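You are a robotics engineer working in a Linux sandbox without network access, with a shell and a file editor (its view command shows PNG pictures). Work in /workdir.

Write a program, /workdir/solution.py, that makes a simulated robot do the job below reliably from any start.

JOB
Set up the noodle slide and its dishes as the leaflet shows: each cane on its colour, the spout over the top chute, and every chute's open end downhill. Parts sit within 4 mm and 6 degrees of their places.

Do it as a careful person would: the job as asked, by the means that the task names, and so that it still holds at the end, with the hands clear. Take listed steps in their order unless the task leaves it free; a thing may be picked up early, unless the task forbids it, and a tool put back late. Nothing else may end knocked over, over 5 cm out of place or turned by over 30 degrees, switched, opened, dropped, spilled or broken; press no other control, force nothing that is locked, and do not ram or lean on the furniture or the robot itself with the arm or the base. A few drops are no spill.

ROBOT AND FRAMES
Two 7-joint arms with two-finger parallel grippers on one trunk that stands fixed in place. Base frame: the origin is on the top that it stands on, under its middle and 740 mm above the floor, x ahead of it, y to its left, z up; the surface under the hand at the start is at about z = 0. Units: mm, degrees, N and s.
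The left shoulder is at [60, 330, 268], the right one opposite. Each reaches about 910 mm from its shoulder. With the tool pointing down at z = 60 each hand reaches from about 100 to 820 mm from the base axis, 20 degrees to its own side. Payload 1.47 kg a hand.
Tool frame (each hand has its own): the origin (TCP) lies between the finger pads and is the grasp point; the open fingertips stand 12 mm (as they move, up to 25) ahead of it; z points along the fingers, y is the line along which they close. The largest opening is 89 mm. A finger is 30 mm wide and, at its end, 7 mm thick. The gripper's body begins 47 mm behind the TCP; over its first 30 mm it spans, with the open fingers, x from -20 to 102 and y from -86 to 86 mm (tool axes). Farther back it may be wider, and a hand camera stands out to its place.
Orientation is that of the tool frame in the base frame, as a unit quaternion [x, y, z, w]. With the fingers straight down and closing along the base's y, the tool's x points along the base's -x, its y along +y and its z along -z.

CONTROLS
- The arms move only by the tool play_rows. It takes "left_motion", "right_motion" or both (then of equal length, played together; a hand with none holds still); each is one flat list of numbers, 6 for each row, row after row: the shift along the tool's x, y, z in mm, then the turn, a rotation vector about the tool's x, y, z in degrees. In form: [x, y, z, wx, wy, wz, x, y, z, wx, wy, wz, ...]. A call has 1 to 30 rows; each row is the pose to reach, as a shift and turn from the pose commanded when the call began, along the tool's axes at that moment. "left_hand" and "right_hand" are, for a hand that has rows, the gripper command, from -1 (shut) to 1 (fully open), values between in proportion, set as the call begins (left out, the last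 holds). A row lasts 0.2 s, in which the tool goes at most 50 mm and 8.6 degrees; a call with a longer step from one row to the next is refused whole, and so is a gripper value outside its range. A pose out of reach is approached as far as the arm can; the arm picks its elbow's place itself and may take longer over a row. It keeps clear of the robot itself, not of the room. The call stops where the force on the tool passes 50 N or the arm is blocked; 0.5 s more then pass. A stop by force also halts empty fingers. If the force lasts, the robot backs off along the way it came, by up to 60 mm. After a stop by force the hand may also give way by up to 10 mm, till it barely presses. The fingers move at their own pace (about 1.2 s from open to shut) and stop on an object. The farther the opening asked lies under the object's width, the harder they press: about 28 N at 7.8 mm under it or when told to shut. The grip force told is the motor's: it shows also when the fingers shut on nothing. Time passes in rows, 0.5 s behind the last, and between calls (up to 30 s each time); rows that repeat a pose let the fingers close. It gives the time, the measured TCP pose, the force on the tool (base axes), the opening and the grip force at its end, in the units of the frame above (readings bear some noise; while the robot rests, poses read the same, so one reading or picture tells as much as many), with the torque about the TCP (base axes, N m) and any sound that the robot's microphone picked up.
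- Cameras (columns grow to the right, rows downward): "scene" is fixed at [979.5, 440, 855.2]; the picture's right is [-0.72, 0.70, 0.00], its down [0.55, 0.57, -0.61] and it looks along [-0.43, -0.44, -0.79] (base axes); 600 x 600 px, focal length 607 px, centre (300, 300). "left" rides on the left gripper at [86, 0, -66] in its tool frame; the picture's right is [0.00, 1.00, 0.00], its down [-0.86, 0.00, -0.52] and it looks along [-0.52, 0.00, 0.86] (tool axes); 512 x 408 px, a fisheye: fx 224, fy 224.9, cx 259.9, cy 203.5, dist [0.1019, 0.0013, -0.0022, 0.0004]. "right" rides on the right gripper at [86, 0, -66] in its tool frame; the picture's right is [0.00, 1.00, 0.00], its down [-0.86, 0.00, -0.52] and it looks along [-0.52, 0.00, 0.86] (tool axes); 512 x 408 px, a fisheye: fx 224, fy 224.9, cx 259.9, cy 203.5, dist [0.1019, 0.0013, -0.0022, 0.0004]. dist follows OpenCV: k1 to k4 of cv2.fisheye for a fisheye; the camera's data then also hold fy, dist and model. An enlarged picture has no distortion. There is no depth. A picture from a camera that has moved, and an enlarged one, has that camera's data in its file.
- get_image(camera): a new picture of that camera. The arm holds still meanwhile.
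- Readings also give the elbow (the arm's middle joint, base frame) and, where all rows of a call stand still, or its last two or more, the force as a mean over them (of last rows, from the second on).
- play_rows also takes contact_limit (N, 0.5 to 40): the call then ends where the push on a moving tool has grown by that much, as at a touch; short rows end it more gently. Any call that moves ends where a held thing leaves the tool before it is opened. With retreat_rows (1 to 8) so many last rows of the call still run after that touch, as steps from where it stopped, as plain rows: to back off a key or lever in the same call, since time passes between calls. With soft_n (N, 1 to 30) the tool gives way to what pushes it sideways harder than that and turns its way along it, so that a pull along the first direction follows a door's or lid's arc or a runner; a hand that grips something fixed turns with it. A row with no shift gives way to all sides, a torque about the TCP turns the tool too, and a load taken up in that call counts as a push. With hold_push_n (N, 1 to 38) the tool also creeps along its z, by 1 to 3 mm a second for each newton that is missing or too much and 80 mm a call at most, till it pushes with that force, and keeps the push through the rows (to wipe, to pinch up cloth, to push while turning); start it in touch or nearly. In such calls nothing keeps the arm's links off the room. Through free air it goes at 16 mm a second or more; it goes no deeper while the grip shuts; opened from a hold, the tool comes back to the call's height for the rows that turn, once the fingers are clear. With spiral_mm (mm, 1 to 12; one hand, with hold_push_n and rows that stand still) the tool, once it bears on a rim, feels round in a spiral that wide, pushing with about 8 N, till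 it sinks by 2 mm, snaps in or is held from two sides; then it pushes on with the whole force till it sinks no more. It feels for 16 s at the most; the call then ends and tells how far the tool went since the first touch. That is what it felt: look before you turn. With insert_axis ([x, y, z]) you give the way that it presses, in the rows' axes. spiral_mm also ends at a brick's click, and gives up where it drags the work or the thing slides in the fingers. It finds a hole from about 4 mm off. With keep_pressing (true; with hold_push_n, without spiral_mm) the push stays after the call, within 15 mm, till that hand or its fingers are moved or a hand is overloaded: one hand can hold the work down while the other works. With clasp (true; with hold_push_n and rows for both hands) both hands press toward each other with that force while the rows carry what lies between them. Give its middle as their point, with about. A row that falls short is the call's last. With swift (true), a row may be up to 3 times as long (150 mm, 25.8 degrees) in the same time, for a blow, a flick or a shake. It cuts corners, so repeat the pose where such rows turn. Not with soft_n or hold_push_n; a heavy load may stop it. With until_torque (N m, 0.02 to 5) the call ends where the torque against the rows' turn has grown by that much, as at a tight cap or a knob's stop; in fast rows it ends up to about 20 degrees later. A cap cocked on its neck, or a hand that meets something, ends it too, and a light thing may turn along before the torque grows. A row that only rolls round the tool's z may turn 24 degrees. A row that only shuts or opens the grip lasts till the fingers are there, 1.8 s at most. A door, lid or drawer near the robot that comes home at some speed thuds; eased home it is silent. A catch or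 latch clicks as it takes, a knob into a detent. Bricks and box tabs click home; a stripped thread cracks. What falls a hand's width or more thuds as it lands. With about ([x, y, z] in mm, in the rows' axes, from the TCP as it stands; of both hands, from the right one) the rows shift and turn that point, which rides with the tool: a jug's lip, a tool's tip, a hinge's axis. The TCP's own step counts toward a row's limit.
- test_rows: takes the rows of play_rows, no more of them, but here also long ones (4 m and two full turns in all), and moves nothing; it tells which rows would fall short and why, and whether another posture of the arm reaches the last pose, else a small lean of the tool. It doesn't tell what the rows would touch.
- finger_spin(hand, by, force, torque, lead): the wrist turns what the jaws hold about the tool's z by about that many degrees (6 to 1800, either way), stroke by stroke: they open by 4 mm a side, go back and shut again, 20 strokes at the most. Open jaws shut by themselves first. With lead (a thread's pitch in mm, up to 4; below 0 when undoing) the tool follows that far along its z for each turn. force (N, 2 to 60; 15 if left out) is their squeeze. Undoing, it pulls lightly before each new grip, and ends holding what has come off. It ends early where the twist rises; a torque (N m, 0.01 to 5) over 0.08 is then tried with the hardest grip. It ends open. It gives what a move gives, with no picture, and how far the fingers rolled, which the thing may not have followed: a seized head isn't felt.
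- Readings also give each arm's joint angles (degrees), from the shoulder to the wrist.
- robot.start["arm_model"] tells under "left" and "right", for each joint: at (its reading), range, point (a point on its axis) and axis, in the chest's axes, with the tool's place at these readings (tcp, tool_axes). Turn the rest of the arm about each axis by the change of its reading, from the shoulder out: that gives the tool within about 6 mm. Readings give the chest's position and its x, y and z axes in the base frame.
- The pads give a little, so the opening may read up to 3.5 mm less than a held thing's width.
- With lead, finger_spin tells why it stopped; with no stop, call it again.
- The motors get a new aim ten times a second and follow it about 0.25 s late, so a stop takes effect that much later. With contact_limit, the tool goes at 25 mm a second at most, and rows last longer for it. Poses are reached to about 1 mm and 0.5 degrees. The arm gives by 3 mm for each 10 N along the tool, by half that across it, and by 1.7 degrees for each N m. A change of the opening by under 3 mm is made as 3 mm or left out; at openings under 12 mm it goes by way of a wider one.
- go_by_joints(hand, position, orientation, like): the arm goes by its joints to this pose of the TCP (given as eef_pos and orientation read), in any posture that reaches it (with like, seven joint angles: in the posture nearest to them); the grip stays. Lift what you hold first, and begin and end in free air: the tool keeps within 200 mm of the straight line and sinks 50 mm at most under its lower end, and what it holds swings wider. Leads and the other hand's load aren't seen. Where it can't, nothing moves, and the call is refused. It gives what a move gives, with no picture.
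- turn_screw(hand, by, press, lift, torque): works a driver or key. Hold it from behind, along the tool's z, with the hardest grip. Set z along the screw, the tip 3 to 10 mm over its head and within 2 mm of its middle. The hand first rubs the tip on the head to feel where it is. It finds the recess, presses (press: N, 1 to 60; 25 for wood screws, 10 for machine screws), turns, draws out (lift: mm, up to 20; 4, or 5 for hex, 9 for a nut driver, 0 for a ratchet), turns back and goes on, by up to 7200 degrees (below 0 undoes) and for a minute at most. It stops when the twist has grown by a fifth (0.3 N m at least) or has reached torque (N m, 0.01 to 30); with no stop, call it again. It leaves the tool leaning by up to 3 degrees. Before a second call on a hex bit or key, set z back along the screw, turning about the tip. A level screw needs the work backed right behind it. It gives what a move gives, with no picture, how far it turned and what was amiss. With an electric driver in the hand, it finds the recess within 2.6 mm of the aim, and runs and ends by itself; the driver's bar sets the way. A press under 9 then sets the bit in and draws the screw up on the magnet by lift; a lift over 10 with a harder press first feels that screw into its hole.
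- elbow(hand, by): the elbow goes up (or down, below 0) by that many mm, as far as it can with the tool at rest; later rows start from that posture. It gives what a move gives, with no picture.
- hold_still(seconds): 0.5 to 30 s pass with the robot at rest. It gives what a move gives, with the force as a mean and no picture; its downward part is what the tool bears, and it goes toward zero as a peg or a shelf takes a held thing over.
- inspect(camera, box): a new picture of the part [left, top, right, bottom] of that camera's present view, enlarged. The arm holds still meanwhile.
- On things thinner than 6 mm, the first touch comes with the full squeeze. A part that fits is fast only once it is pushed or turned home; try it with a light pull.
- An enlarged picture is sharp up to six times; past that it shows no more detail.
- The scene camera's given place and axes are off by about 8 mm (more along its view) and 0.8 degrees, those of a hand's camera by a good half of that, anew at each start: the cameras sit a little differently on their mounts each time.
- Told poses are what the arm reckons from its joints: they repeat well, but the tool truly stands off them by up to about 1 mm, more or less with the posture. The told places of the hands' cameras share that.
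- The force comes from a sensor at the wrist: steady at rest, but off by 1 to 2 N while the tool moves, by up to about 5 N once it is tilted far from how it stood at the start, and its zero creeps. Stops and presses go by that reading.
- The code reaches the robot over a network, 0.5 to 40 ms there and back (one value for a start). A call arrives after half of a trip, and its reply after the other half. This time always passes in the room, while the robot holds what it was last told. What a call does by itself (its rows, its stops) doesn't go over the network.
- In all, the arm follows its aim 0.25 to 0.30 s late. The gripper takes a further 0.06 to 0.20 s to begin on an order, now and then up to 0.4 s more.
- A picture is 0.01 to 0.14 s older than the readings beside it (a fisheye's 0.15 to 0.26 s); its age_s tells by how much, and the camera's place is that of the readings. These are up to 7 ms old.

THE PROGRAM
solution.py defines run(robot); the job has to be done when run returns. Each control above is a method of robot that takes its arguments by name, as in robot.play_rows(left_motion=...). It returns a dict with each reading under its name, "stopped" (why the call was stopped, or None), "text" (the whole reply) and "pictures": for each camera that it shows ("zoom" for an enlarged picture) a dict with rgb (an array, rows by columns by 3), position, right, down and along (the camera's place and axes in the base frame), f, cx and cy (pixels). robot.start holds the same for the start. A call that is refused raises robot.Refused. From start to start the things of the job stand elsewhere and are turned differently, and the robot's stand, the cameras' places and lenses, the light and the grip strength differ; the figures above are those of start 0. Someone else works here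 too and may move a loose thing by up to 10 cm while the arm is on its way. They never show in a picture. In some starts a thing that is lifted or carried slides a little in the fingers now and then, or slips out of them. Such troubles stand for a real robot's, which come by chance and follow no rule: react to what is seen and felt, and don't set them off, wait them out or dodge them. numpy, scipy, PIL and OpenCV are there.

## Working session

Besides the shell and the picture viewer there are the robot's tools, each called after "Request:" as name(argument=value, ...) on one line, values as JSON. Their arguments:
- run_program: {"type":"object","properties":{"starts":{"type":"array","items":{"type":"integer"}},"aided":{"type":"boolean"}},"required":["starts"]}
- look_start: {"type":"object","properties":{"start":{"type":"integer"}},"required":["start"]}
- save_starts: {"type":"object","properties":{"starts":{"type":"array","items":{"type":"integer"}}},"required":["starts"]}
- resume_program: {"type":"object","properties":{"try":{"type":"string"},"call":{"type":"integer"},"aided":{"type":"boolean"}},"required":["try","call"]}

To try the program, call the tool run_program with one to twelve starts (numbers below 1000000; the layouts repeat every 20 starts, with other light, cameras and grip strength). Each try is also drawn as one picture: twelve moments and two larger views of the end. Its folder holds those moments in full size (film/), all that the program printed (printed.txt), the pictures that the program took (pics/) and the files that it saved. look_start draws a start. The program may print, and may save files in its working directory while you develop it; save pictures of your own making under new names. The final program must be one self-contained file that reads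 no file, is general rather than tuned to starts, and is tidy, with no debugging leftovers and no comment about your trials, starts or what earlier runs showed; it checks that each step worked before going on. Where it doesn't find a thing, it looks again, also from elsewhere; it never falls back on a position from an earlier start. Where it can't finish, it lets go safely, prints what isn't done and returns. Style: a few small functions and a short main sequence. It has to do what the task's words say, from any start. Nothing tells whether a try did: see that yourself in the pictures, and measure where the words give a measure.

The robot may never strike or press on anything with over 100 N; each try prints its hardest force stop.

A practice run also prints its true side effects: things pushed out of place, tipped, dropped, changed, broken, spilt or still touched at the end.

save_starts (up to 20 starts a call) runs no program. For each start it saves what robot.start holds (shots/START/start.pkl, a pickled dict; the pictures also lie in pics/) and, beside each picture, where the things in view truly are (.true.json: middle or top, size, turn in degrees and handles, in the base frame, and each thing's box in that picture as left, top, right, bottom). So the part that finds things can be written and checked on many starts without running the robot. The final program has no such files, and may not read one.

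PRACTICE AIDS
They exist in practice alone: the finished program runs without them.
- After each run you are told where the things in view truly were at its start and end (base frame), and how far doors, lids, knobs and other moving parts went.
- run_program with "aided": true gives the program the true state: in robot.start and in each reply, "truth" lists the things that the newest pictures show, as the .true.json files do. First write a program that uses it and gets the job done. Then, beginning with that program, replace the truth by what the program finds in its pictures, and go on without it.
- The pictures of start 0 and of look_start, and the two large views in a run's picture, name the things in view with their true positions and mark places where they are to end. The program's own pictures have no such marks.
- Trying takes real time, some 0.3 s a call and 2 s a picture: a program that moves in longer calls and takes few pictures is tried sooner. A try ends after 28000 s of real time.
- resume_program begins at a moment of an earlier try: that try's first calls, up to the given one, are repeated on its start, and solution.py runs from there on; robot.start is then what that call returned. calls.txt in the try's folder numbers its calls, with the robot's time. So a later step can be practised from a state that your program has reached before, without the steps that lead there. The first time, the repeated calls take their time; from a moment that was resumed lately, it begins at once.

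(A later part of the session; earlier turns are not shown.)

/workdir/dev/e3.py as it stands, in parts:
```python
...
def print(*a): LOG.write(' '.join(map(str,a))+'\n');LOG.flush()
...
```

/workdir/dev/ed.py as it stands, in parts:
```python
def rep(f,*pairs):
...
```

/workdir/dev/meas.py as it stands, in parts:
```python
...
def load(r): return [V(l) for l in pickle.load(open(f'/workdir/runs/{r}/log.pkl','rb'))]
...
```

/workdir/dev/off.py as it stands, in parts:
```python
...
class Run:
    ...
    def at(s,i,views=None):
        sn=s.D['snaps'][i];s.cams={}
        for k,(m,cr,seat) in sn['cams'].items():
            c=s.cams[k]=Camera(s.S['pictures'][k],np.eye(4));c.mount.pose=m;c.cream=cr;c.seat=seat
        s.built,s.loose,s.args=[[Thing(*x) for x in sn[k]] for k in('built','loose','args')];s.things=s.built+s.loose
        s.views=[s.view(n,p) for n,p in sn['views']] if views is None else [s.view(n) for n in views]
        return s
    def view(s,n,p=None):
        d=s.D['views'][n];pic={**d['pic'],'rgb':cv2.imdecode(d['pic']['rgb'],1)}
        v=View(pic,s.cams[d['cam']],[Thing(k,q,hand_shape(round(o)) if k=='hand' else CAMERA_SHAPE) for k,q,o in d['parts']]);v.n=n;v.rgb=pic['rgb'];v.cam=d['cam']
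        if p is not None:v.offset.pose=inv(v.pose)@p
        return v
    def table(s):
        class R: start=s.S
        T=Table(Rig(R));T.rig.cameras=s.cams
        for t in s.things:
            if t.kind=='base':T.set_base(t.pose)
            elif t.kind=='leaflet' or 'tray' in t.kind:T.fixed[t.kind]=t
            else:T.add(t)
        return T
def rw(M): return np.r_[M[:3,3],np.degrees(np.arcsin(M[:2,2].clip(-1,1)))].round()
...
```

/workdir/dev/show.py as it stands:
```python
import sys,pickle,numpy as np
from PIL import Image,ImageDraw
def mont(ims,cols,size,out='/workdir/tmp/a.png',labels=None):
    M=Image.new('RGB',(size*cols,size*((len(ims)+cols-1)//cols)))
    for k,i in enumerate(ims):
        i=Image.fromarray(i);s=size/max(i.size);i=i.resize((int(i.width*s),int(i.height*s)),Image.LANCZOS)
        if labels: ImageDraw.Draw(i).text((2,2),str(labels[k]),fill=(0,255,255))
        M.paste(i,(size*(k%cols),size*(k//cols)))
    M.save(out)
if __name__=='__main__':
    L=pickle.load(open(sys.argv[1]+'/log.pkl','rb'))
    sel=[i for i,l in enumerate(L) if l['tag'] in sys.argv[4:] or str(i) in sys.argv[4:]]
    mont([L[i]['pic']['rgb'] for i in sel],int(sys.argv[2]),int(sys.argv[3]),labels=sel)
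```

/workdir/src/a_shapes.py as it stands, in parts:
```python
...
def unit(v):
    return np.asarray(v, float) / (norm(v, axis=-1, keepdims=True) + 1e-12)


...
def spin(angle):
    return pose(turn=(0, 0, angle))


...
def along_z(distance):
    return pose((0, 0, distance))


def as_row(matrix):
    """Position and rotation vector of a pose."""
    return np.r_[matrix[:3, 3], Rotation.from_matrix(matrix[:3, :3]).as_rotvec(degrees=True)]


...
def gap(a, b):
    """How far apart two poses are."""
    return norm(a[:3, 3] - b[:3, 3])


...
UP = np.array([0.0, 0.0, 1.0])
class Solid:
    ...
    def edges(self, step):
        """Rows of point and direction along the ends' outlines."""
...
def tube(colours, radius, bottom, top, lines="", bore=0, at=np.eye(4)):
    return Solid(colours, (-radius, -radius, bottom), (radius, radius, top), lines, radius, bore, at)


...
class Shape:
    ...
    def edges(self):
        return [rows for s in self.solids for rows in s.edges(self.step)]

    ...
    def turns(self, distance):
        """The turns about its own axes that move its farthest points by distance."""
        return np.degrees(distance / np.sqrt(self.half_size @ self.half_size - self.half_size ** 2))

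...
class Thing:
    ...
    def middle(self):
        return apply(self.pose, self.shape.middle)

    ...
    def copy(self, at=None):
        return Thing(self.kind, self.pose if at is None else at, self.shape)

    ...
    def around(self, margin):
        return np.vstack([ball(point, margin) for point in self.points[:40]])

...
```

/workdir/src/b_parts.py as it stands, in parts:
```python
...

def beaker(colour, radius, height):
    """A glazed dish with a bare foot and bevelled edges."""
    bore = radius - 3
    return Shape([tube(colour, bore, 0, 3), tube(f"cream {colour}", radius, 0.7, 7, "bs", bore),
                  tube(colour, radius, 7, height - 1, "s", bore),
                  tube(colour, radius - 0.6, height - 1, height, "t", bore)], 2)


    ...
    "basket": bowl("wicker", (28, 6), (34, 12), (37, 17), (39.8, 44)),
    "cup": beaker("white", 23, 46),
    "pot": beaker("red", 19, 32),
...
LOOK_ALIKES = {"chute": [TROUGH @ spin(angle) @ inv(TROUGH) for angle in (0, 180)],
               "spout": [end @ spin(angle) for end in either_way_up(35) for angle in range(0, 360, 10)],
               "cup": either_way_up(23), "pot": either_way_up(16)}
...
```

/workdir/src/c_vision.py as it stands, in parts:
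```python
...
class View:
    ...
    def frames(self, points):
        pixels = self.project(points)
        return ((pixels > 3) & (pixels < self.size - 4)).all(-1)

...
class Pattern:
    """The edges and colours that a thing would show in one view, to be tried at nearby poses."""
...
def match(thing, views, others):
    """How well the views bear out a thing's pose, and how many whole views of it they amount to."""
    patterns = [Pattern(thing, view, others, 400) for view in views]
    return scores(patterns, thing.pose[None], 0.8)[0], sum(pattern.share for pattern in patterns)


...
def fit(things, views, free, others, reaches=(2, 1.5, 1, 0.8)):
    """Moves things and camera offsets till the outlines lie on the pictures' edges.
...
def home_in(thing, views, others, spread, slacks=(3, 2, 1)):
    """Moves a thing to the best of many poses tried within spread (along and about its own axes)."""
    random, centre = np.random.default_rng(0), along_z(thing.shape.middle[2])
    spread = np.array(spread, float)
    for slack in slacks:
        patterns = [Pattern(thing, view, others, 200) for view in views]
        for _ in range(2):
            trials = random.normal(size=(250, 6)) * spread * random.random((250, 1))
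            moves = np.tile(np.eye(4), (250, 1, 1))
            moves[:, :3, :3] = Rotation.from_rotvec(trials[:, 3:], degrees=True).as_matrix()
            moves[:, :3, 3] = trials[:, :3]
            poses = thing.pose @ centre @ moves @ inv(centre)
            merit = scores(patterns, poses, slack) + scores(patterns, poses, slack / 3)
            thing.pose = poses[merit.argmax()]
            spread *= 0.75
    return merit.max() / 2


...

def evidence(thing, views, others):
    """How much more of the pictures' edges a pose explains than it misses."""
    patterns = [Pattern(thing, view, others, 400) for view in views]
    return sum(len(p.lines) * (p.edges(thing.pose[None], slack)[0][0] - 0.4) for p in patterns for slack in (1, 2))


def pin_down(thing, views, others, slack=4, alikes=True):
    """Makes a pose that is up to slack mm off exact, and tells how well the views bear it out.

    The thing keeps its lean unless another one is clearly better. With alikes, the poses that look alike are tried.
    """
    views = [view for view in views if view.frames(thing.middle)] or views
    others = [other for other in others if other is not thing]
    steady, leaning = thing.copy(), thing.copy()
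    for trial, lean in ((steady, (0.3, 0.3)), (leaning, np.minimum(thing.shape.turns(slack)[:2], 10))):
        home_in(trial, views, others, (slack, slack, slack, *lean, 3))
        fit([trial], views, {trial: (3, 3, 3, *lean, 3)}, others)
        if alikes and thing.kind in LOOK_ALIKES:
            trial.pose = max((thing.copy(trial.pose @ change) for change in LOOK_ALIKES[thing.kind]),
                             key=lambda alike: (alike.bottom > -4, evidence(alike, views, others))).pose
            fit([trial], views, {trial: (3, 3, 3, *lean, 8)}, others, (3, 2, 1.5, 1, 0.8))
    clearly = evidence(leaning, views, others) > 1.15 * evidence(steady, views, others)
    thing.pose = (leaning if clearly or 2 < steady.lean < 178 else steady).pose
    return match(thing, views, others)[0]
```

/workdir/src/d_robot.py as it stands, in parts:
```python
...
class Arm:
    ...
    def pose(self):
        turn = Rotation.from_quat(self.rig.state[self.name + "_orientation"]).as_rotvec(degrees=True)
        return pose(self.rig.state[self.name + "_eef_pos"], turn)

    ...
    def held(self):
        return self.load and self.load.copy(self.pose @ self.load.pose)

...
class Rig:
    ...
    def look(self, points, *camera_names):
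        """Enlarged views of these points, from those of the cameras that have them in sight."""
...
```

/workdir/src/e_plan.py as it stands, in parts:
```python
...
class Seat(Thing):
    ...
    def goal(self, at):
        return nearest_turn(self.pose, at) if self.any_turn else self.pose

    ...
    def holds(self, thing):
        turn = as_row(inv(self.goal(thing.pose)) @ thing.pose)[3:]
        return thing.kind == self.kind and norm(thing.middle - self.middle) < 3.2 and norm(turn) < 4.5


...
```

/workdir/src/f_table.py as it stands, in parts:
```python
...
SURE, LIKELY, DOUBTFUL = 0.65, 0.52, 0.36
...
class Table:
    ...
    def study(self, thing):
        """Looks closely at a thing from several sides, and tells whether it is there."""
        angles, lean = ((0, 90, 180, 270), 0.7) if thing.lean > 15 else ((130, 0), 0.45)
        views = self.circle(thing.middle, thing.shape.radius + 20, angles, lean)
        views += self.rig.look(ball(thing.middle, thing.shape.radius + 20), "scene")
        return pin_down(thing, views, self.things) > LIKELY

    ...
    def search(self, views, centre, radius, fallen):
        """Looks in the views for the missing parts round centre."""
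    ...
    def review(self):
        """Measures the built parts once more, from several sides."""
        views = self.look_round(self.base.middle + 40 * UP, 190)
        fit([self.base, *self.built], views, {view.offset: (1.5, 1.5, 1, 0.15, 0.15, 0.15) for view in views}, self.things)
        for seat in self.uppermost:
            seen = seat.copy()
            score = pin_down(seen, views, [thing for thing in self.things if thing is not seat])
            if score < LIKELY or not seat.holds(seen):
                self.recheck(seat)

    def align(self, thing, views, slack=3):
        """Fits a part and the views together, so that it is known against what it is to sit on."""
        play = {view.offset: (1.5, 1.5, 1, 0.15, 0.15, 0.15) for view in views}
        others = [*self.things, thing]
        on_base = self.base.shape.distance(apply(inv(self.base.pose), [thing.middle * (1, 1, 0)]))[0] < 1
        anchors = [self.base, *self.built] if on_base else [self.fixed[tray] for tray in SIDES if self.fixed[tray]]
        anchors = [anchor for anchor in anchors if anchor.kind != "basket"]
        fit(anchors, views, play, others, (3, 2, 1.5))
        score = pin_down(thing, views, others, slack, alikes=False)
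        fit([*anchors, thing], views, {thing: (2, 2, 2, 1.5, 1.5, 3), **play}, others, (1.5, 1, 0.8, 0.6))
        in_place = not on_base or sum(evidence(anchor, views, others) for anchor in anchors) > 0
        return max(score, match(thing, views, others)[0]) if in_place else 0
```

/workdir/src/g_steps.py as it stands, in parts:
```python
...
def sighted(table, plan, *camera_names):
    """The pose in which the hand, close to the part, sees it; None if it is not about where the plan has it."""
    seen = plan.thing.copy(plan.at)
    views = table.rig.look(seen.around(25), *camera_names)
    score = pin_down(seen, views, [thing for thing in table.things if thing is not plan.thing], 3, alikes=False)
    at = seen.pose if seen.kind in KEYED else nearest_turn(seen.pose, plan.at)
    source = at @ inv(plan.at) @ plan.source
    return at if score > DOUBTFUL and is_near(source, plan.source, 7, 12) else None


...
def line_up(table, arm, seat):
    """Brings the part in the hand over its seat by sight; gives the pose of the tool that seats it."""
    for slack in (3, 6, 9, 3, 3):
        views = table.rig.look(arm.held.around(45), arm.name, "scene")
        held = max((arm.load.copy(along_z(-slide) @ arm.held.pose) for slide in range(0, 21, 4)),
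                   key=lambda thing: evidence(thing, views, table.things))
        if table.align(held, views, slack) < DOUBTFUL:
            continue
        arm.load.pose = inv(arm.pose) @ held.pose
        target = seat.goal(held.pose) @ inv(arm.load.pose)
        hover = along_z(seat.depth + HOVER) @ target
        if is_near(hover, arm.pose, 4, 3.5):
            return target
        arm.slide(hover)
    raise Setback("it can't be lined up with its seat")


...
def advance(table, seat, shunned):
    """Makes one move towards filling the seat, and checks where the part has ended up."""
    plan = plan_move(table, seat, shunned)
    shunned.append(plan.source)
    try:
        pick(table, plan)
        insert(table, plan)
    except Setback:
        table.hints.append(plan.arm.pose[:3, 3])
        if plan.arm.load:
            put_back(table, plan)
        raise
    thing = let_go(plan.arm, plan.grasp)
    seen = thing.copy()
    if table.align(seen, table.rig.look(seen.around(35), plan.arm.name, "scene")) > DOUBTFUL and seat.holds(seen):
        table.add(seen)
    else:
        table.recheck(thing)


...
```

View /workdir/tmp/a.png

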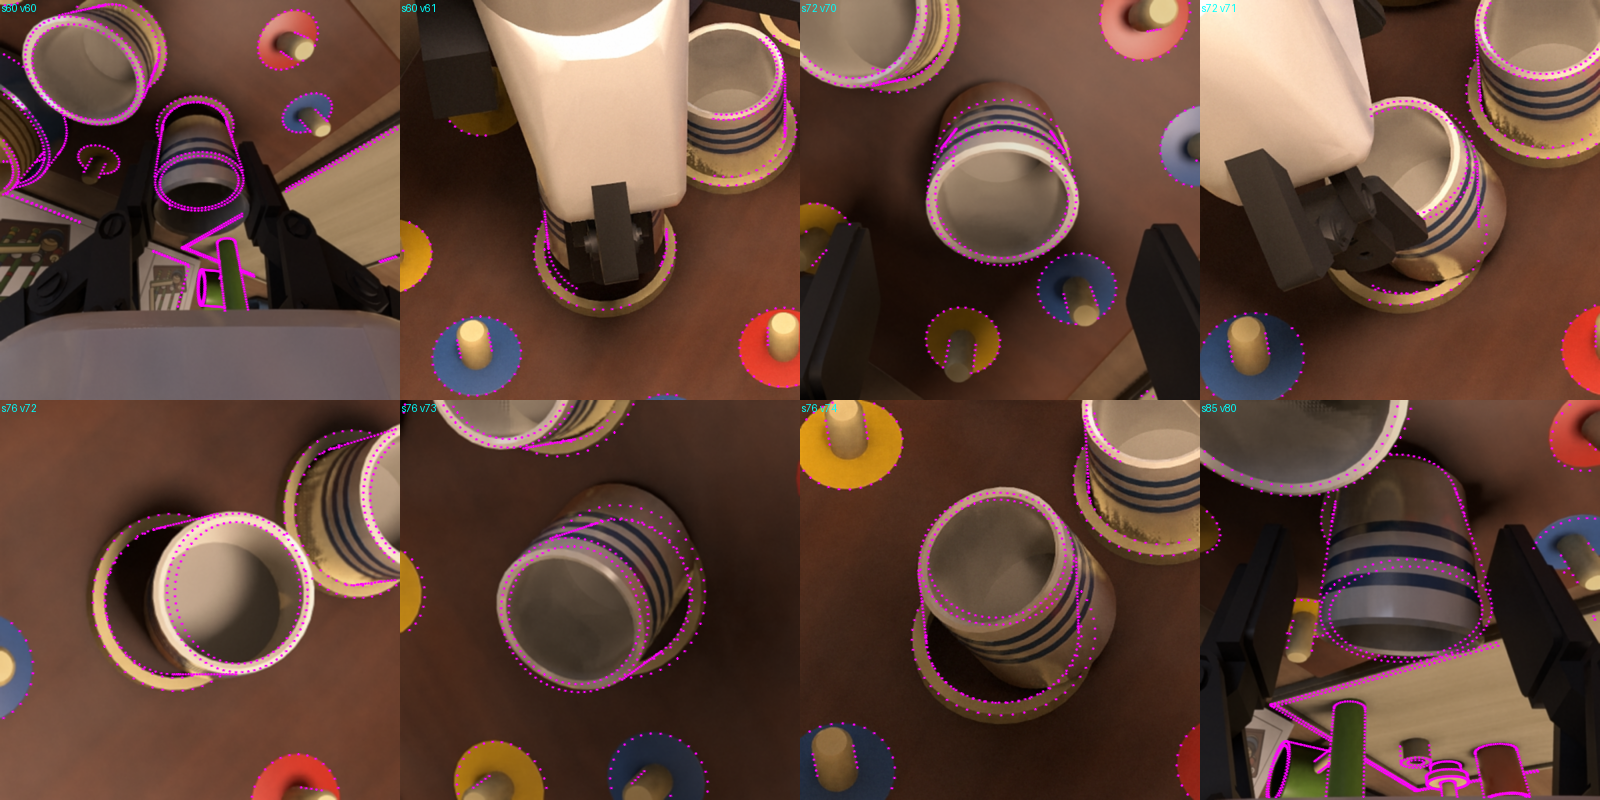

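```bash
cd /workdir && cp -r src tmp/src_014 && cat dev/ed.py && cat > tmp/t12.py <<'E'
# t12.py which(align|pin_down) kinds RUNS : re-fit logged calls, compare with truth
from off import *
import re
def calls(name,which):
    L=open(f'runs/{name}/log.txt').read().splitlines();first=False
    for l in L:
        if l.startswith('>> advance'):first=True
        if '= '+which in l:
            i,j=map(int,re.search(r's(\d+)-(\d+)',l).groups());m=re.search(r'true-est \[([^\]]*)\] tilt (\d+)',l)
            yield i,j,re.search('<([a-z ]+) \[',l)[1],(np.array(m[1].split(),float),int(m[2])) if m else None,first
            if which=='align':first=False
if __name__=='__main__':
  for name in sys.argv[2:]:
    r=Run(name)
    for i,j,kind,tr,first in calls(name,'align'):
        if kind not in sys.argv[1].split(',') or not first:continue
        post=r.at(j).args[0];T=r.at(i).table();t=r.args[0];pre=t.copy();v=r.views[0];x=unit((v.eye-t.middle)*(1,1,0));M=np.c_[x,np.cross(UP,x),UP]
        true=np.r_[post.middle[:2],post.bottom]+tr[0] if tr else np.r_[post.middle[:2],post.bottom]
        out=[]
        for dz in (0,7,15):
            t=pre.copy(along_z(true[2]-pre.bottom+dz)@pre.pose);r.at(i);t0=time.time()
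            s=T.align(t,r.views,3,True);out.append(' '.join('%4.1f'%a for a in (np.r_[t.middle[:2],t.bottom]-true)@M)+' l%4.1f %.2f'%(t.lean,s))
        print(name[4:],i,kind,'*' if tr else ' ',' | '.join(out),'%.1fs'%(time.time()-t0),flush=True)
E
./py - <<'E'
from ed import rep
rep('b','''def beaker(colour, radius, height):
    """A glazed dish with a bare foot and bevelled edges."""''','''def beaker(colour, radius, height, stripes=()):
    """A glazed dish with a bare foot and bevelled edges."""''',
'''height - 1, height, "t", bore)], 2)''','''height - 1, height, "t", bore),
                  *(tube("any", radius + 0.05, z, z + 3.4, "tb", bore + 1.5) for z in stripes)], 2)''',
'beaker("white", 23, 46)','beaker("white", 23, 46, (21.7, 28.9, 36.1))')
rep('c','''    random, centre = np.random.default_rng(0), along_z(thing.shape.middle[2])
    spread = np.array(spread, float)
''','''    random, spread = np.random.default_rng(0), np.array(spread, float)
''','''            trials = random.normal(size=(250, 6)) * spread * random.random((250, 1))
''','''            trials = random.normal(size=(250, 6)) * spread * random.random((250, 2)).repeat(3, 1)
            pivots = random.random((250, 1)) * 2 * thing.shape.middle[2]
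''','''            moves[:, :3, 3] = trials[:, :3]
            poses = thing.pose @ centre @ moves @ inv(centre)
''','''            moves[:, :3, 3] = trials[:, :3] + pivots * (UP - moves[:, :3, 2])
            poses = np.vstack([thing.pose @ moves, [thing.pose]])
''',('def evidence(',None),'''def evidence(thing, views, others):
    """How much more of the pictures' edges a pose explains than it misses."""
    patterns = [Pattern(thing, view, others, 400) for view in views]
    return sum(len(p.lines) * (p.edges(thing.pose[None], slack)[0][0] - 0.4) for p in patterns for slack in (0.6, 1.6))


def refined(thing, views, others, slack, lean, alikes):
    """A copy of thing at the best pose within about slack mm and lean degrees, or at one that looks alike."""
    trial, leans = thing.copy(), np.minimum(thing.shape.turns(1.5 * slack)[:2], lean)
    home_in(trial, views, others, (slack, slack, slack, *leans, 3))
    fit([trial], views, {trial: (3, 3, 3, *leans, 3)}, others)
    if alikes and thing.kind in LOOK_ALIKES:
        trial = max((thing.copy(trial.pose @ change) for change in LOOK_ALIKES[thing.kind]),
                    key=lambda alike: (alike.bottom > -4, evidence(alike, views, others)))
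        fit([trial], views, {trial: (3, 3, 3, *leans, 8)}, others, (3, 2, 1.5, 1, 0.8))
    return trial


def pin_down(thing, views, others, slack=4, known=False, drops=()):
    """Makes a pose that is up to slack mm off exact, and tells how well the views bear it out.

    The thing keeps its lean, and if known its turn, unless another pose is clearly better. It may have sunk by drops.
    """
    views = [view for view in views if view.frames(thing.middle)] or views
    others = [other for other in others if other is not thing]
    steady = refined(thing, views, others, slack, 0.3, not known)
    rivals = [refined(thing, views, others, slack, 14, True)]
    rivals += [refined(thing.copy(along_z(-drop) @ thing.pose), views, others, slack, 2, False) for drop in drops]
    rival = max(rivals, key=lambda trial: evidence(trial, views, others))
    margin = 1 if 2 < steady.lean < 178 else 1.15
    thing.pose = (rival if evidence(rival, views, others) > margin * evidence(steady, views, others) else steady).pose
    return match(thing, views, others)[0]
''')
rep('f','def align(self, thing, views, slack=3):','def align(self, thing, views, slack=3, held=False):','score = pin_down(thing, views, others, slack, alikes=False)','score = pin_down(thing, views, others, slack, known=True, drops=(6, 12, 18) if held else ())')
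rep('g','3, alikes=False)','3, known=True)','''        held = max((arm.load.copy(along_z(-slide) @ arm.held.pose) for slide in range(0, 21, 4)),
                   key=lambda thing: evidence(thing, views, table.things))
        if table.align(held, views, slack) < DOUBTFUL:
''','''        held = arm.held
        if table.align(held, views, slack, held=True) < DOUBTFUL:
''')
E
(./py tmp/t12.py cup,pot,lid 014_start13 014_start12 014_start10 014_start8 > tmp/o1 &  ./py tmp/t12.py cup,pot,lid 014_start7 014_start9 014_start11 014_start14 > tmp/o2; wait; cat tmp/o1 tmp/o2)
```

```text
def rep(f,*pairs):
    import glob
    p=glob.glob(f'/workdir/src/{f}_*.py')[0] if len(f)==1 else '/workdir/'+f;s=open(p).read()
    for a,b in zip(pairs[::2],pairs[1::2]):
        if isinstance(a,tuple):
            i=s.index(a[0]);j=s.index(a[1],i+1) if a[1] else len(s);s=s[:i]+b+s[j:]
        else:
            assert a in s,(f,a);s=s.replace(a,b)
    open(p,'w').write(s)
start13 45 cup * -0.4 -0.4 -0.3 l 0.9 0.88 |  0.8  0.3  0.6 l 0.6 0.85 |  0.6  0.3  0.4 l 0.8 0.85 1.5s
start13 59 cup * -0.3 -0.0 -0.0 l 0.9 0.76 | -0.1 -0.1  0.2 l 1.5 0.78 | -0.1 -0.1  0.2 l 1.4 0.77 1.3s
start13 99 pot * -0.2  0.7  0.1 l 0.9 0.75 | -0.2  0.7  0.0 l 0.9 0.76 | -0.3  0.8 -0.3 l 0.9 0.75 1.6s
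start13 113 lid * -0.3 -0.3  0.5 l 1.0 0.84 | -0.3 -0.3  0.6 l 1.0 0.85 | -0.2 -0.3  0.7 l 0.9 0.82 2.4s
start12 90 cup * -0.1  1.0 -0.1 l 0.8 0.69 | -0.0  1.0 -0.0 l 0.8 0.69 | -0.0  1.0 -0.0 l 0.8 0.69 1.3s
start12 104 cup *  0.7 -0.0  0.3 l 0.3 0.65 |  0.7 -0.1  0.4 l 0.3 0.65 |  0.8  0.0  0.1 l 0.5 0.63 1.4s
start12 118 pot *  0.4  0.1  0.2 l 1.4 0.70 |  0.4  0.1  0.2 l 1.4 0.71 |  0.5  0.0  0.3 l 1.1 0.69 2.2s
start12 132 lid *  0.9  0.5  0.3 l 0.5 0.58 |  1.0  0.4  0.6 l 0.0 0.58 |  0.9  0.5  0.2 l 0.7 0.58 2.3s
start10 61 cup * -0.6 -1.0 -0.4 l 0.9 0.85 | -0.9 -1.2 -0.7 l 0.9 0.85 | -0.7 -1.0 -0.4 l 0.9 0.84 2.1s
start10 75 cup *  0.4 -0.6 -0.2 l 2.2 0.88 |  0.3 -0.7 -0.2 l 2.1 0.88 |  0.4 -0.7 -0.2 l 2.3 0.87 1.3s
start10 91 pot * -1.2  0.8  0.3 l 0.9 0.71 | -1.2  0.7  0.3 l 0.9 0.71 | -1.1  0.7  0.0 l 1.9 0.72 1.4s
start8 86 cup *  0.2  0.4 -0.1 l 0.7 0.89 |  0.2  0.4 -0.1 l 0.8 0.89 |  0.2  0.4 -0.1 l 0.8 0.89 1.4s
start8 100 cup * -0.1  0.7  0.1 l 0.8 0.88 | -0.1  0.8  0.1 l 0.8 0.88 | -0.2  0.7 -0.0 l 0.8 0.88 1.5s
start8 114 pot * -0.4  0.1  0.9 l 0.7 0.70 | -0.4  0.1  1.0 l 0.7 0.71 | -0.4  0.1  1.0 l 0.9 0.71 1.6s
start7 66 cup * -0.3  0.0 -1.3 l 1.9 0.82 | -0.3 -1.0 -0.4 l 1.2 0.82 | -0.3 -0.1 -1.2 l 2.2 0.82 1.3s
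start7 80 cup *  0.0 -0.7  0.1 l 0.5 0.88 |  0.2 -0.8  0.3 l 0.5 0.86 |  0.6 -0.8  0.7 l 0.6 0.86 1.6s
start7 94 pot *  1.2  0.0 -0.9 l 1.0 0.74 |  1.2 -0.0 -0.9 l 1.1 0.74 |  4.6  1.0  2.1 l 1.4 0.70 1.6s
start7 108 lid * -0.5 -0.3 -0.1 l 0.5 0.82 | -0.5 -0.3 -0.1 l 0.5 0.82 | -0.5 -0.4 -0.1 l 0.7 0.82 1.4s
start9 62 cup * -0.3 -1.4  0.3 l 1.6 0.84 | -0.3 -1.3  0.2 l 1.6 0.86 | -0.3 -1.1 -0.0 l 1.6 0.86 2.1s
start9 76 cup * -0.1 -0.8 -0.4 l 1.0 0.86 | -0.1 -0.8 -0.4 l 1.0 0.85 | -0.1 -0.7 -0.5 l 1.1 0.85 2.1s
start9 99 pot *  0.2  0.0 -0.2 l 0.3 0.75 |  0.1  0.0 -0.2 l 0.3 0.76 |  0.1 -0.1 -0.2 l 0.1 0.76 2.0s
start9 113 lid *  0.9 -0.7 -0.8 l 1.0 0.82 |  1.0 -0.6 -0.4 l 0.3 0.83 |  1.2 -0.4  0.1 l 1.3 0.81 1.4s
start11 63 cup * -0.6  0.7 -0.1 l 1.5 0.86 | -0.6  0.7  0.0 l 1.5 0.87 | -0.6  0.7  0.1 l 1.5 0.86 1.4s
start11 77 cup * -0.9 -0.7 -1.0 l 1.4 0.86 | -0.9 -0.8 -1.1 l 1.4 0.85 |  1.2 -1.6  1.3 l 1.3 0.82 1.4s
start11 91 pot * -0.5 -0.2 -0.4 l 2.4 0.72 | -0.3 -0.3 -0.1 l 1.4 0.73 | -0.4 -0.3 -0.2 l 2.5 0.73 1.4s
start11 105 lid *  0.3 -0.4  0.4 l 0.4 0.81 |  0.3 -0.4  0.4 l 0.4 0.81 |  0.3 -0.4  0.4 l 0.5 0.81 1.9s
start14 112 cup * -0.3  0.4  0.1 l 0.5 0.78 | -0.3  0.4  0.1 l 0.5 0.79 | -0.3  0.4  0.1 l 0.5 0.79 1.2s
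start14 126 cup *  0.4  1.2  0.2 l 1.9 0.76 |  0.4  1.2  0.2 l 1.9 0.76 |  0.3  1.2  0.1 l 1.8 0.76 1.4s
start14 140 pot * -0.4  0.6 -0.0 l 1.0 0.72 | -0.5  0.6 -0.1 l 1.0 0.73 | -0.4  0.6 -0.0 l 1.1 0.73 1.5s
start14 154 lid * -0.9  0.7 -0.1 l 0.9 0.80 | -0.9  0.7 -0.1 l 0.4 0.79 | -0.9  0.7 -0.1 l 0.6 0.79 1.3s/workdir/tmp/t12.py:10: SyntaxWarning: invalid escape sequence '\['
  yield i,j,re.search('<([a-z ]+) \[',l)[1],(np.array(m[1].split(),float),int(m[2])) if m else None,first
/workdir/tmp/t12.py:10: SyntaxWarning: invalid escape sequence '\['
  yield i,j,re.search('<([a-z ]+) \[',l)[1],(np.array(m[1].split(),float),int(m[2])) if m else None,first
```

```bash
cd /workdir && sed -i "s/re.search('<(\[a-z \]+) /re.search(r'<([a-z ]+) /" tmp/t12.py && K="yellow cane,blue cane,red cane,white cane,chute,spout"; (./py tmp/t12.py "$K" 014_start13 014_start12 > tmp/o1 &  ./py tmp/t12.py "$K" 014_start7 014_start14 > tmp/o2; wait; cat tmp/o1 tmp/o2); ./py - <<'E'
from off import *
r=Run('014_start13')
for i in (75,82,84,88):
    r.at(i);t=r.args[0];o=[x for x in r.things if gap(x.pose,t.pose)>10];s=pin_down(t,r.views,o);print(i,rw(t.pose),t.lean,s)
T=r.at(71).table();t=r.args[0];print(T.align(t,r.views),rw(t.pose))
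E
```

```text
start13 127 yellow cane * -0.2  0.2 -0.4 l 0.6 0.78 | -0.2  0.2 -0.4 l 0.6 0.79 | -0.2  0.2 -0.4 l 0.6 0.78 1.4s
start13 141 yellow cane * -0.3 -0.4 -0.0 l 1.1 0.67 | -0.3 -0.4 -0.1 l 1.1 0.69 | -0.3 -0.4 -0.0 l 1.1 0.69 1.7s
start13 155 chute * -0.0 -0.5  0.1 l 0.3 0.74 | -0.0 -0.5  0.1 l 0.3 0.74 | -0.1 -0.5  0.1 l 0.3 0.75 2.4s
start13 182 blue cane *  0.3 -0.3 -1.6 l 1.2 0.78 |  0.3 -0.3 -1.6 l 1.2 0.78 |  0.3 -0.3 -1.7 l 1.2 0.76 1.6s
start13 211 blue cane *  0.6  0.6 -0.4 l 0.8 0.74 |  0.3  0.6 -0.6 l 0.7 0.76 |  0.2  0.6 -0.6 l 0.6 0.77 1.9s
start13 225 chute * -0.0  0.2  0.8 l 2.0 0.80 | -0.0  0.2  0.7 l 2.0 0.80 |  0.4 -0.1  1.7 l 1.7 0.75 2.8s
start13 239 red cane *  1.2 -0.3 -0.2 l 0.2 0.78 |  1.2 -0.3 -0.1 l 0.2 0.77 |  1.2 -0.3 -0.1 l 0.2 0.77 2.3s
start13 253 red cane * -0.2 -0.5 -0.9 l 0.7 0.69 | -0.3 -0.5 -1.0 l 0.7 0.70 | -0.2 -0.5 -0.8 l 0.7 0.69 2.8s
start13 267 chute *  0.4  0.4  0.3 l 1.6 0.88 |  0.4  0.4  0.3 l 1.6 0.88 |  0.4  0.4  0.4 l 1.7 0.88 3.4s
start13 283 white cane   -0.1 -0.0 -0.0 l 0.5 0.74 | -0.0 -0.0 -0.1 l 0.5 0.73 | -0.0 -0.0 -0.0 l 0.5 0.74 2.1s
start13 310 spout   -0.0 -0.0  0.0 l 1.5 0.75 | -0.0 -0.0  0.1 l 1.5 0.76 | -0.0  0.0  0.1 l 1.5 0.76 3.9s
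start12 146 yellow cane *  0.7  0.9 -0.8 l 1.1 0.71 |  0.7  0.7 -0.8 l 1.2 0.71 |  0.7  0.7 -0.8 l 1.2 0.71 1.5s
start12 160 yellow cane *  0.1  0.7  0.7 l 0.3 0.65 |  0.1  0.7  0.7 l 0.3 0.64 |  0.0  0.7  0.7 l 0.3 0.65 1.6s
start12 176 chute * -0.5  1.3  1.0 l 0.2 0.74 | -0.5  1.4  1.1 l 0.1 0.74 | -0.5  1.4  1.1 l 0.1 0.73 2.4s
start12 192 blue cane *  0.5  1.0 -0.4 l 0.8 0.82 |  0.5  1.0 -0.4 l 0.9 0.82 |  0.5  1.0 -0.4 l 0.9 0.81 1.6s
start12 206 blue cane * -0.4 -0.1  0.2 l 0.5 0.82 | -0.4 -0.1  0.2 l 0.4 0.83 | -0.4 -0.1  0.3 l 0.5 0.83 1.9s
start12 220 chute * -0.1  0.7  0.1 l 0.5 0.71 | -0.1  0.7  0.1 l 0.5 0.71 | -0.2  0.8 -0.0 l 0.5 0.71 3.1s
start12 247 red cane * -1.2  0.5 -0.8 l 1.0 0.77 | -1.2  0.5 -0.8 l 1.0 0.77 | -1.2  0.5 -0.8 l 1.0 0.78 2.1s
start12 261 red cane * -0.6  1.0  0.7 l 0.9 0.75 | -0.6  1.0  0.7 l 0.9 0.75 | -0.6  1.0  0.7 l 0.9 0.75 2.5s
start12 275 chute *  0.6  1.0  1.5 l 1.8 0.68 |  0.6  1.0  1.6 l 1.8 0.68 |  0.6  1.0  1.5 l 1.8 0.68 2.7s
start12 291 white cane    0.0 -0.0  0.0 l 0.7 0.79 |  0.0  0.0  0.0 l 0.7 0.80 |  0.0 -0.0  0.0 l 0.7 0.80 2.1s
start12 325 spout    0.7  0.6 -0.2 l 2.2 0.63 | -0.7 -0.2 -0.2 l 2.0 0.64 | -0.9 -0.4 -0.4 l 2.9 0.64 2.6s
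start12 369 spout    0.1  0.0  0.0 l 0.7 0.76 | -0.2  0.2  0.1 l 1.0 0.76 |  0.1  0.0  0.0 l 0.7 0.76 2.8s
start7 122 yellow cane *  1.3 -0.7  0.5 l 0.9 0.76 |  1.1 -0.8  0.4 l 1.1 0.76 |  1.1 -0.8  0.3 l 1.1 0.76 1.6s
start7 136 yellow cane * -0.4  0.8 -0.1 l 1.2 0.69 | -0.3  0.8 -0.1 l 1.2 0.70 | -0.4  0.9 -0.1 l 1.2 0.69 1.6s
start7 150 chute *  0.5  0.7 -0.4 l 0.8 0.70 |  0.4  0.8 -0.4 l 0.8 0.70 |  0.1  0.9 -0.3 l 0.9 0.69 3.1s
start7 173 blue cane * -1.3 -0.4  0.2 l 0.3 0.75 | -1.3 -0.4  0.2 l 0.3 0.75 | -1.3 -0.4  0.2 l 0.3 0.75 1.6s
start7 187 blue cane * -0.6 -0.1 -0.4 l 0.8 0.80 | -0.7 -0.1 -0.3 l 0.8 0.80 | -0.6 -0.1 -0.4 l 0.8 0.80 2.0s
start7 201 chute *  1.4  1.5  0.4 l 1.1 0.69 |  1.3  1.5  0.4 l 1.1 0.69 |  1.3  1.5  0.4 l 1.1 0.69 2.8s
start7 215 red cane * -0.1 -0.2 -0.2 l 0.0 0.84 | -0.0 -0.2 -0.2 l 0.0 0.85 | -0.0 -0.2 -0.2 l 0.0 0.85 1.8s
start7 238 red cane * -0.5  0.5 -0.2 l 0.4 0.70 | -0.5  0.5 -0.2 l 0.4 0.69 | -0.4  0.5 -0.1 l 0.3 0.69 2.2s
start7 254 chute *  0.6  1.0 -0.3 l 0.3 0.61 |  0.6  1.1 -0.2 l 0.3 0.62 |  0.3  1.4  0.1 l 0.3 0.61 2.7s
start7 268 white cane    0.0 -0.0  0.0 l 0.4 0.83 |  0.0  0.0 -0.0 l 0.4 0.83 | -0.0 -0.0 -0.0 l 0.3 0.83 2.6s
start7 282 spout   -0.0  0.0 -0.2 l 0.4 0.73 |  0.1 -0.1  0.1 l 0.2 0.73 | -0.0  0.0 -0.2 l 0.4 0.73 3.2s
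start14 192 yellow cane *  2.1 -0.5  3.6 l85.8 0.86 |  2.1 -0.5  3.6 l85.8 0.86 |  2.1 -0.5  3.6 l85.8 0.86 1.0s
start14 211 yellow cane *  0.3 -0.6  0.0 l 1.0 0.79 |  0.3 -0.6  0.0 l 1.0 0.78 |  0.3 -0.6  0.0 l 1.0 0.79 2.0s
start14 225 yellow cane *  1.0  0.2  0.7 l 1.9 0.78 |  1.0  0.2  0.7 l 1.9 0.80 |  1.0  0.2  0.7 l 1.9 0.78 1.6s
start14 241 chute *  0.8 -0.1 -0.3 l 0.8 0.83 |  0.8 -0.1 -0.2 l 0.9 0.83 |  0.8 -0.1 -0.2 l 1.0 0.83 2.6s
start14 261 blue cane * -0.8  0.3 -0.1 l 0.8 0.78 | -0.9  0.3 -0.1 l 0.7 0.79 | -0.8  0.3 -0.1 l 0.7 0.78 1.5s
start14 275 blue cane * -1.1  0.9 -0.1 l 2.0 0.77 | -1.1  0.9 -0.1 l 2.0 0.76 | -1.0  1.0 -0.0 l 2.1 0.76 2.3s
start14 291 chute * -0.7  0.5  0.2 l 1.2 0.70 | -0.7  0.5  0.3 l 1.2 0.70 |  0.0  2.6  3.1 l 1.1 0.65 3.9s
start14 305 red cane * -1.3  0.5 -1.0 l 0.7 0.80 | -1.3  0.5 -1.0 l 0.7 0.81 | -1.3  0.5 -1.0 l 0.7 0.81 1.6s
start14 319 red cane * -0.1 -0.8  0.1 l 0.5 0.77 | -0.0 -0.8  0.1 l 0.5 0.74 | -0.0 -0.8  0.1 l 0.5 0.75 3.3s
start14 333 chute *  1.4 -0.2 -0.5 l 1.0 0.72 |  1.4 -0.3 -0.5 l 1.0 0.72 |  1.2 -0.1 -0.5 l 1.1 0.71 2.8s
start14 347 white cane   -0.0 -0.0  0.0 l 0.7 0.83 |  0.0 -0.0 -0.0 l 0.7 0.83 |  0.0 -0.0 -0.0 l 0.7 0.83 2.4s
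start14 391 spout   -0.1  0.1  0.1 l 0.2 0.73 | -0.2  0.3  0.3 l 0.2 0.74 | -0.2  0.2  0.2 l 0.1 0.74 3.6s
75 [ 511. -114.   20.    1.    1.] 1.884867933032263 0.7352027799985668
82 [ 511. -115.   17.    1.    1.] 1.8866935972438146 0.6951232304027165
84 [ 517. -108.   19.   -4.   -5.] 6.252274278846547 0.6476106612058198
88 [ 509. -109.   19.    5.   -4.] 6.7049758711800385 0.7692702599171259
0.8532651237563836 [ 512. -113.   18.    1.    0.]
```

```bash
cd /workdir && ./py - <<'E'
from off import *
r=Run('014_start13')
for i in (71,75,82,84,88):
    r.at(i+1);vs=r.views;r.at(i);t=r.args[0];o=[x for x in r.things if gap(x.pose,t.pose)>10]
    st=refined(t,vs,o,4,0.3,False);print(i,rw(st.pose),'%.0f %.2f'%(evidence(st,vs,o),match(st,vs,o)[0]))
    top=along_z(46)
    for a in range(0,360,72):
        x=refined(t.copy(t.pose@top@pose(turn=14*spin(a)[:3,0])@inv(top)),vs,o,3,8,False)
        print('    ',a,rw(x.pose),x.middle.round(1),'%.0f %.2f'%(evidence(x,vs,o),match(x,vs,o)[0]))
E
```

```text
71 [ 513. -113.   18.    1.    0.] 220 0.85
     0 [ 505. -111.   21.   10.   -5.] [ 508.6 -113.2   43.8] 227 0.80
     72 [ 496. -118.   22.   24.    7.] [ 505.3 -115.5   42.5] 180 0.87
     144 [ 512. -122.   20.    2.   12.] [ 512.7 -116.6   42.6] 207 0.83
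     216 [ 521. -110.   20.  -13.   -5.] [ 515.5 -111.6   42. ] 264 0.83
     288 [ 520. -104.   23.  -11.  -14.] [ 516.  -109.9   44.9] 299 0.86
75 [ 511. -114.   19.    1.    1.] 481 0.74
     0 [ 504. -108.   23.   13.   -7.] [ 508.9 -110.9   45. ] 469 0.74
     72 [ 506. -116.   20.   10.    7.] [ 509.6 -113.6   42.2] 449 0.71
     144 [ 508. -117.   22.    7.    5.] [ 510.4 -115.    44.3] 465 0.72
     216 [ 520. -104.   23.  -12.  -14.] [ 515.3 -109.4   44.6] 562 0.89
     288 [ 520. -103.   23.  -11.  -15.] [ 515.1 -109.2   44.5] 564 0.88
82 [ 511. -115.   18.    1.    1.] 231 0.69
     0 [ 514. -111.   19.   -1.   -2.] [ 514.1 -111.8   42. ] 222 0.70
     72 [ 508. -118.   18.    7.    8.] [ 510.9 -115.1   40.8] 232 0.67
     144 [ 514. -119.   19.   -2.   11.] [ 513.5 -115.1   41.7] 226 0.71
     216 [ 515. -118.   17.   -5.    7.] [ 512.8 -115.8   40.2] 226 0.71
     288 [ 520. -104.   22.  -11.  -14.] [ 515.5 -109.4   44.2] 261 0.85
84 [ 512. -113.   19.    0.    0.] 93 0.57
     0 [ 514. -111.   19.   -0.   -2.] [ 513.6 -111.8   42. ] 94 0.58
     72 [ 503. -125.   23.   15.   18.] [ 508.5 -117.6   43.7] 71 0.46
     144 [ 508. -124.   26.    7.   19.] [ 511.4 -115.9   47.9] 75 0.47
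     216 [ 520. -104.   22.  -12.  -14.] [ 515.7 -109.4   43.6] 163 0.83
     288 [ 520. -104.   22.  -11.  -13.] [ 515.7 -109.3   44.4] 166 0.84
88 [ 511. -113.   17.    2.    1.] 472 0.74
     0 [ 504. -108.   21.   12.   -6.] [ 508.7 -110.2   43. ] 462 0.74
     72 [ 502. -111.   20.   15.   -2.] [ 507.8 -111.7   42.7] 436 0.72
     144 [ 508. -116.   20.    7.    5.] [ 510.4 -114.    42.9] 474 0.73
     216 [ 520. -103.   21.  -12.  -13.] [ 515.  -108.4   42.5] 541 0.88
     288 [ 520. -102.   21.  -12.  -14.] [ 515.1 -108.2   42.7] 545 0.88
```

```bash
cd /workdir && ./py - <<'E'
from ed import rep
rep('b','''def beaker(colour, radius, height, stripes=()):''','''def beaker(colour, radius, height, *decoration):''',
'''height - 1, height, "t", bore),
                  *(tube("any", radius + 0.05, z, z + 3.4, "tb", bore + 1.5) for z in stripes)], 2)''','''height - 1, height, "t", bore), *decoration], 2)''',
'beaker("white", 23, 46, (21.7, 28.9, 36.1))','beaker("white", 23, 46, tube("any", 23.05, 21.7, 39.5, "tb", 21.5))')
rep('c',('def pin_down(',None),'''def slid(thing):
    """The poses of a part that has slid down in the fingers."""
    return [along_z(-drop) @ thing.pose for drop in (6, 12, 18)]


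def tipped(thing):
    """The poses of a part whose foot stands on an edge."""
    top = along_z(2 * thing.shape.middle[2])
    return [thing.pose @ top @ pose(turn=14 * spin(angle)[:3, 0]) @ inv(top) for angle in range(0, 360, 72)]


def pin_down(thing, views, others, slack=4, known=False, rivals=()):
    """Makes a pose that is up to slack mm off exact, and tells how well the views bear it out.

    The thing keeps its lean, and if known its turn, unless another one or one of the rival poses is clearly better.
    """
    views = [view for view in views if view.frames(thing.middle)] or views
    others = [other for other in others if other is not thing]
    weights = {refined(thing, views, others, slack, 0.3, not known): 1 if 2 < thing.lean < 178 else 1.12,
               refined(thing, views, others, slack, 12, True): 1,
               **{refined(thing.copy(at), views, others, 3, 4, False): 1 for at in rivals}}
    thing.pose = max(weights, key=lambda trial: weights[trial] * evidence(trial, views, others)).pose
    return match(thing, views, others)[0]
''','for slack in (0.6, 1.6))','for slack in (0.5, 1.3))')
rep('f','def align(self, thing, views, slack=3, held=False):','def align(self, thing, views, rivals, slack=3):','known=True, drops=(6, 12, 18) if held else ())','known=True, rivals=rivals)',
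'return pin_down(thing, views, self.things) > LIKELY','return pin_down(thing, views, self.things, rivals=tipped(thing)) > LIKELY',
'[thing for thing in self.things if thing is not seat])','[thing for thing in self.things if thing is not seat], rivals=tipped(seen))')
rep('g','table.align(held, views, slack, held=True)','table.align(held, views, slid(held), slack)','''    if table.align(seen, table.rig.look(seen.around(35), plan.arm.name, "scene")) > DOUBTFUL and seat.holds(seen):''','''    views = table.rig.look(seen.around(35), plan.arm.name, "scene")
    if table.align(seen, views, tipped(seen)) > DOUBTFUL and seat.holds(seen):''')
rep('tmp/t12.py','T.align(t,r.views,3,True)','T.align(t,r.views,slid(t))')
E
cat > tmp/t13.py <<'E'
# after-release fits, all runs: print those not in seat
__name__='x';exec(open('tmp/t12.py').read())
for name in sys.argv[1:]:
    r=Run(name);L=open(f'runs/{name}/log.txt').read().splitlines();out=[];armed=False
    for l in L:
        if '= sink' in l: armed=' True' in l
        if '= align' in l and armed:
            armed=False;i=int(re.search(r's(\d+)-',l)[1]);T=r.at(i).table();t=r.args[0];s=T.align(t,r.views,tipped(t))
            seat=min((x for x in T.seats if x.kind==t.kind),key=lambda x:gap(x.pose,t.pose));d=norm(t.middle-seat.middle)
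            if d<20:out.append('%d %s %.2f %.1f %.1f%s'%(i,t.kind[:4],s,d,norm(as_row(inv(seat.goal(t.pose))@t.pose)[3:]),'' if seat.holds(t) else ' NO'))
    print(name,' | '.join(out),flush=True)
E
./py - <<'E'
from off import *
r=Run('014_start13')
for i in (71,75,82,84,88):
    r.at(i+1);vs=r.views;r.at(i);t=r.args[0];o=[x for x in r.things if gap(x.pose,t.pose)>10]
    st=refined(t,vs,o,4,0.3,False);print(i,rw(st.pose),'%.0f %.2f'%(evidence(st,vs,o),match(st,vs,o)[0]),end=' ')
    s=pin_down(t,vs,o,rivals=tipped(t));print(rw(t.pose),'%.0f %.2f'%(evidence(t,vs,o),s))
E
(./py tmp/t13.py 014_start13 014_start12 014_start8 > tmp/o1 &  ./py tmp/t13.py 014_start7 014_start14 014_start9 > tmp/o2; wait; cat tmp/o1 tmp/o2)
```

```text
71 [ 513. -113.   20.    1.    0.] 260 0.82 [ 520. -104.   23.  -11.  -14.] 347 0.83
75 [ 511. -114.   18.    1.    0.] 505 0.70 [ 520. -104.   23.  -12.  -15.] 643 0.86
82 [ 511. -115.   16.    0.    1.] 190 0.64 [ 520. -104.   22.  -11.  -14.] 297 0.78
84 [ 515. -110.   16.    1.    1.] 90 0.48 [ 520. -104.   22.  -11.  -13.] 178 0.73
88 [ 511. -113.   17.    1.    0.] 505 0.70 [ 520. -103.   21.  -12.  -14.] 601 0.84
014_start13 21 basi 0.75 1.6 2.1 | 35 bask 0.79 1.6 0.4 | 49 cup 0.89 1.4 0.9 | 71 cup 0.84 8.6 17.9 NO | 103 pot 0.77 0.8 0.8 | 117 lid 0.92 1.2 0.5 | 131 yell 0.75 0.2 0.2 | 145 yell 0.65 0.6 0.3 | 159 chut 0.87 0.6 0.7 | 188 blue 0.76 0.4 0.1 | 215 blue 0.83 0.4 0.3 | 229 chut 0.80 0.7 1.8 | 243 red  0.71 0.7 0.4 | 257 red  0.67 0.9 0.3 | 273 chut 0.86 1.3 2.6 | 287 whit 0.70 1.3 0.4 | 314 spou 0.82 1.0 2.3
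014_start12 57 basi 0.79 1.7 2.2 | 80 bask 0.63 2.7 0.1 | 94 cup 0.76 0.8 1.2 | 108 cup 0.71 0.4 0.3 | 122 pot 0.70 0.3 0.6 | 136 lid 0.70 0.4 0.2 | 150 yell 0.66 0.2 0.4 | 166 yell 0.69 0.4 0.6 | 182 chut 0.82 0.6 1.0 | 196 blue 0.80 0.6 0.5 | 210 blue 0.88 0.2 0.0 | 224 chut 0.79 0.7 0.6 | 251 red  0.80 0.1 0.2 | 265 red  0.75 0.2 0.1 | 281 chut 0.75 1.3 0.5 | 315 whit 0.80 2.2 0.5 | 337 spou 0.70 2.4 6.4 NO | 373 spou 0.77 1.8 1.2
014_start8 21 basi 0.78 2.3 2.0 | 67 bask 0.64 1.7 0.3 | 90 cup 0.86 0.7 0.5 | 104 cup 0.85 0.6 1.4 | 120 pot 0.73 0.7 1.4
014_start7 33 basi 0.79 0.3 0.3 | 56 bask 0.72 1.5 1.0 | 70 cup 0.86 0.4 0.8 | 84 cup 0.84 0.8 1.1 | 98 pot 0.77 1.1 0.8 | 112 lid 0.85 0.8 0.3 | 126 yell 0.75 0.2 0.9 | 140 yell 0.64 0.9 0.6 | 154 chut 0.70 0.9 0.6 | 177 blue 0.76 0.2 0.2 | 191 blue 0.85 0.3 0.1 | 205 chut 0.72 0.4 0.6 | 219 red  0.81 1.2 0.3 | 244 red  0.69 0.4 0.1 | 258 chut 0.69 1.1 0.6 | 272 whit 0.85 1.9 0.0 | 286 spou 0.75 0.3 0.1
014_start14 33 basi 0.80 1.2 0.6 | 93 bask 0.73 1.3 0.8 | 116 cup 0.84 0.3 0.3 | 130 cup 0.77 0.7 0.8 | 144 pot 0.80 0.3 0.8 | 158 lid 0.89 0.5 0.2 | 215 yell 0.82 0.2 0.7 | 231 yell 0.81 0.5 0.5 | 251 chut 0.86 2.4 1.3 | 265 blue 0.77 0.9 0.7 | 281 blue 0.80 0.2 0.1 | 295 chut 0.72 0.6 0.5 | 309 red  0.83 1.3 0.6 | 323 red  0.75 0.7 0.1 | 337 chut 0.80 1.9 1.2 | 351 whit 0.87 1.2 0.7 | 395 spou 0.73 0.7 1.4
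014_start9 38 basi 0.77 1.6 1.6 | 52 bask 0.75 1.3 0.9 | 66 cup 0.80 0.6 0.9 | 80 cup 0.80 0.6 0.6 | 103 pot 0.82 0.9 0.9 | 117 lid 0.86 0.3 0.6 | 131 yell 0.72 0.3 0.4 | 145 yell 0.84 0.8 0.4 | 159 chut 0.84 2.5 1.9 | 173 blue 0.84 0.5 0.3 | 189 blue 0.85 0.5 0.4 | 203 chut 0.73 0.5 0.6 | 217 red  0.78 0.3 0.1 | 231 red  0.72 0.5 0.3
```

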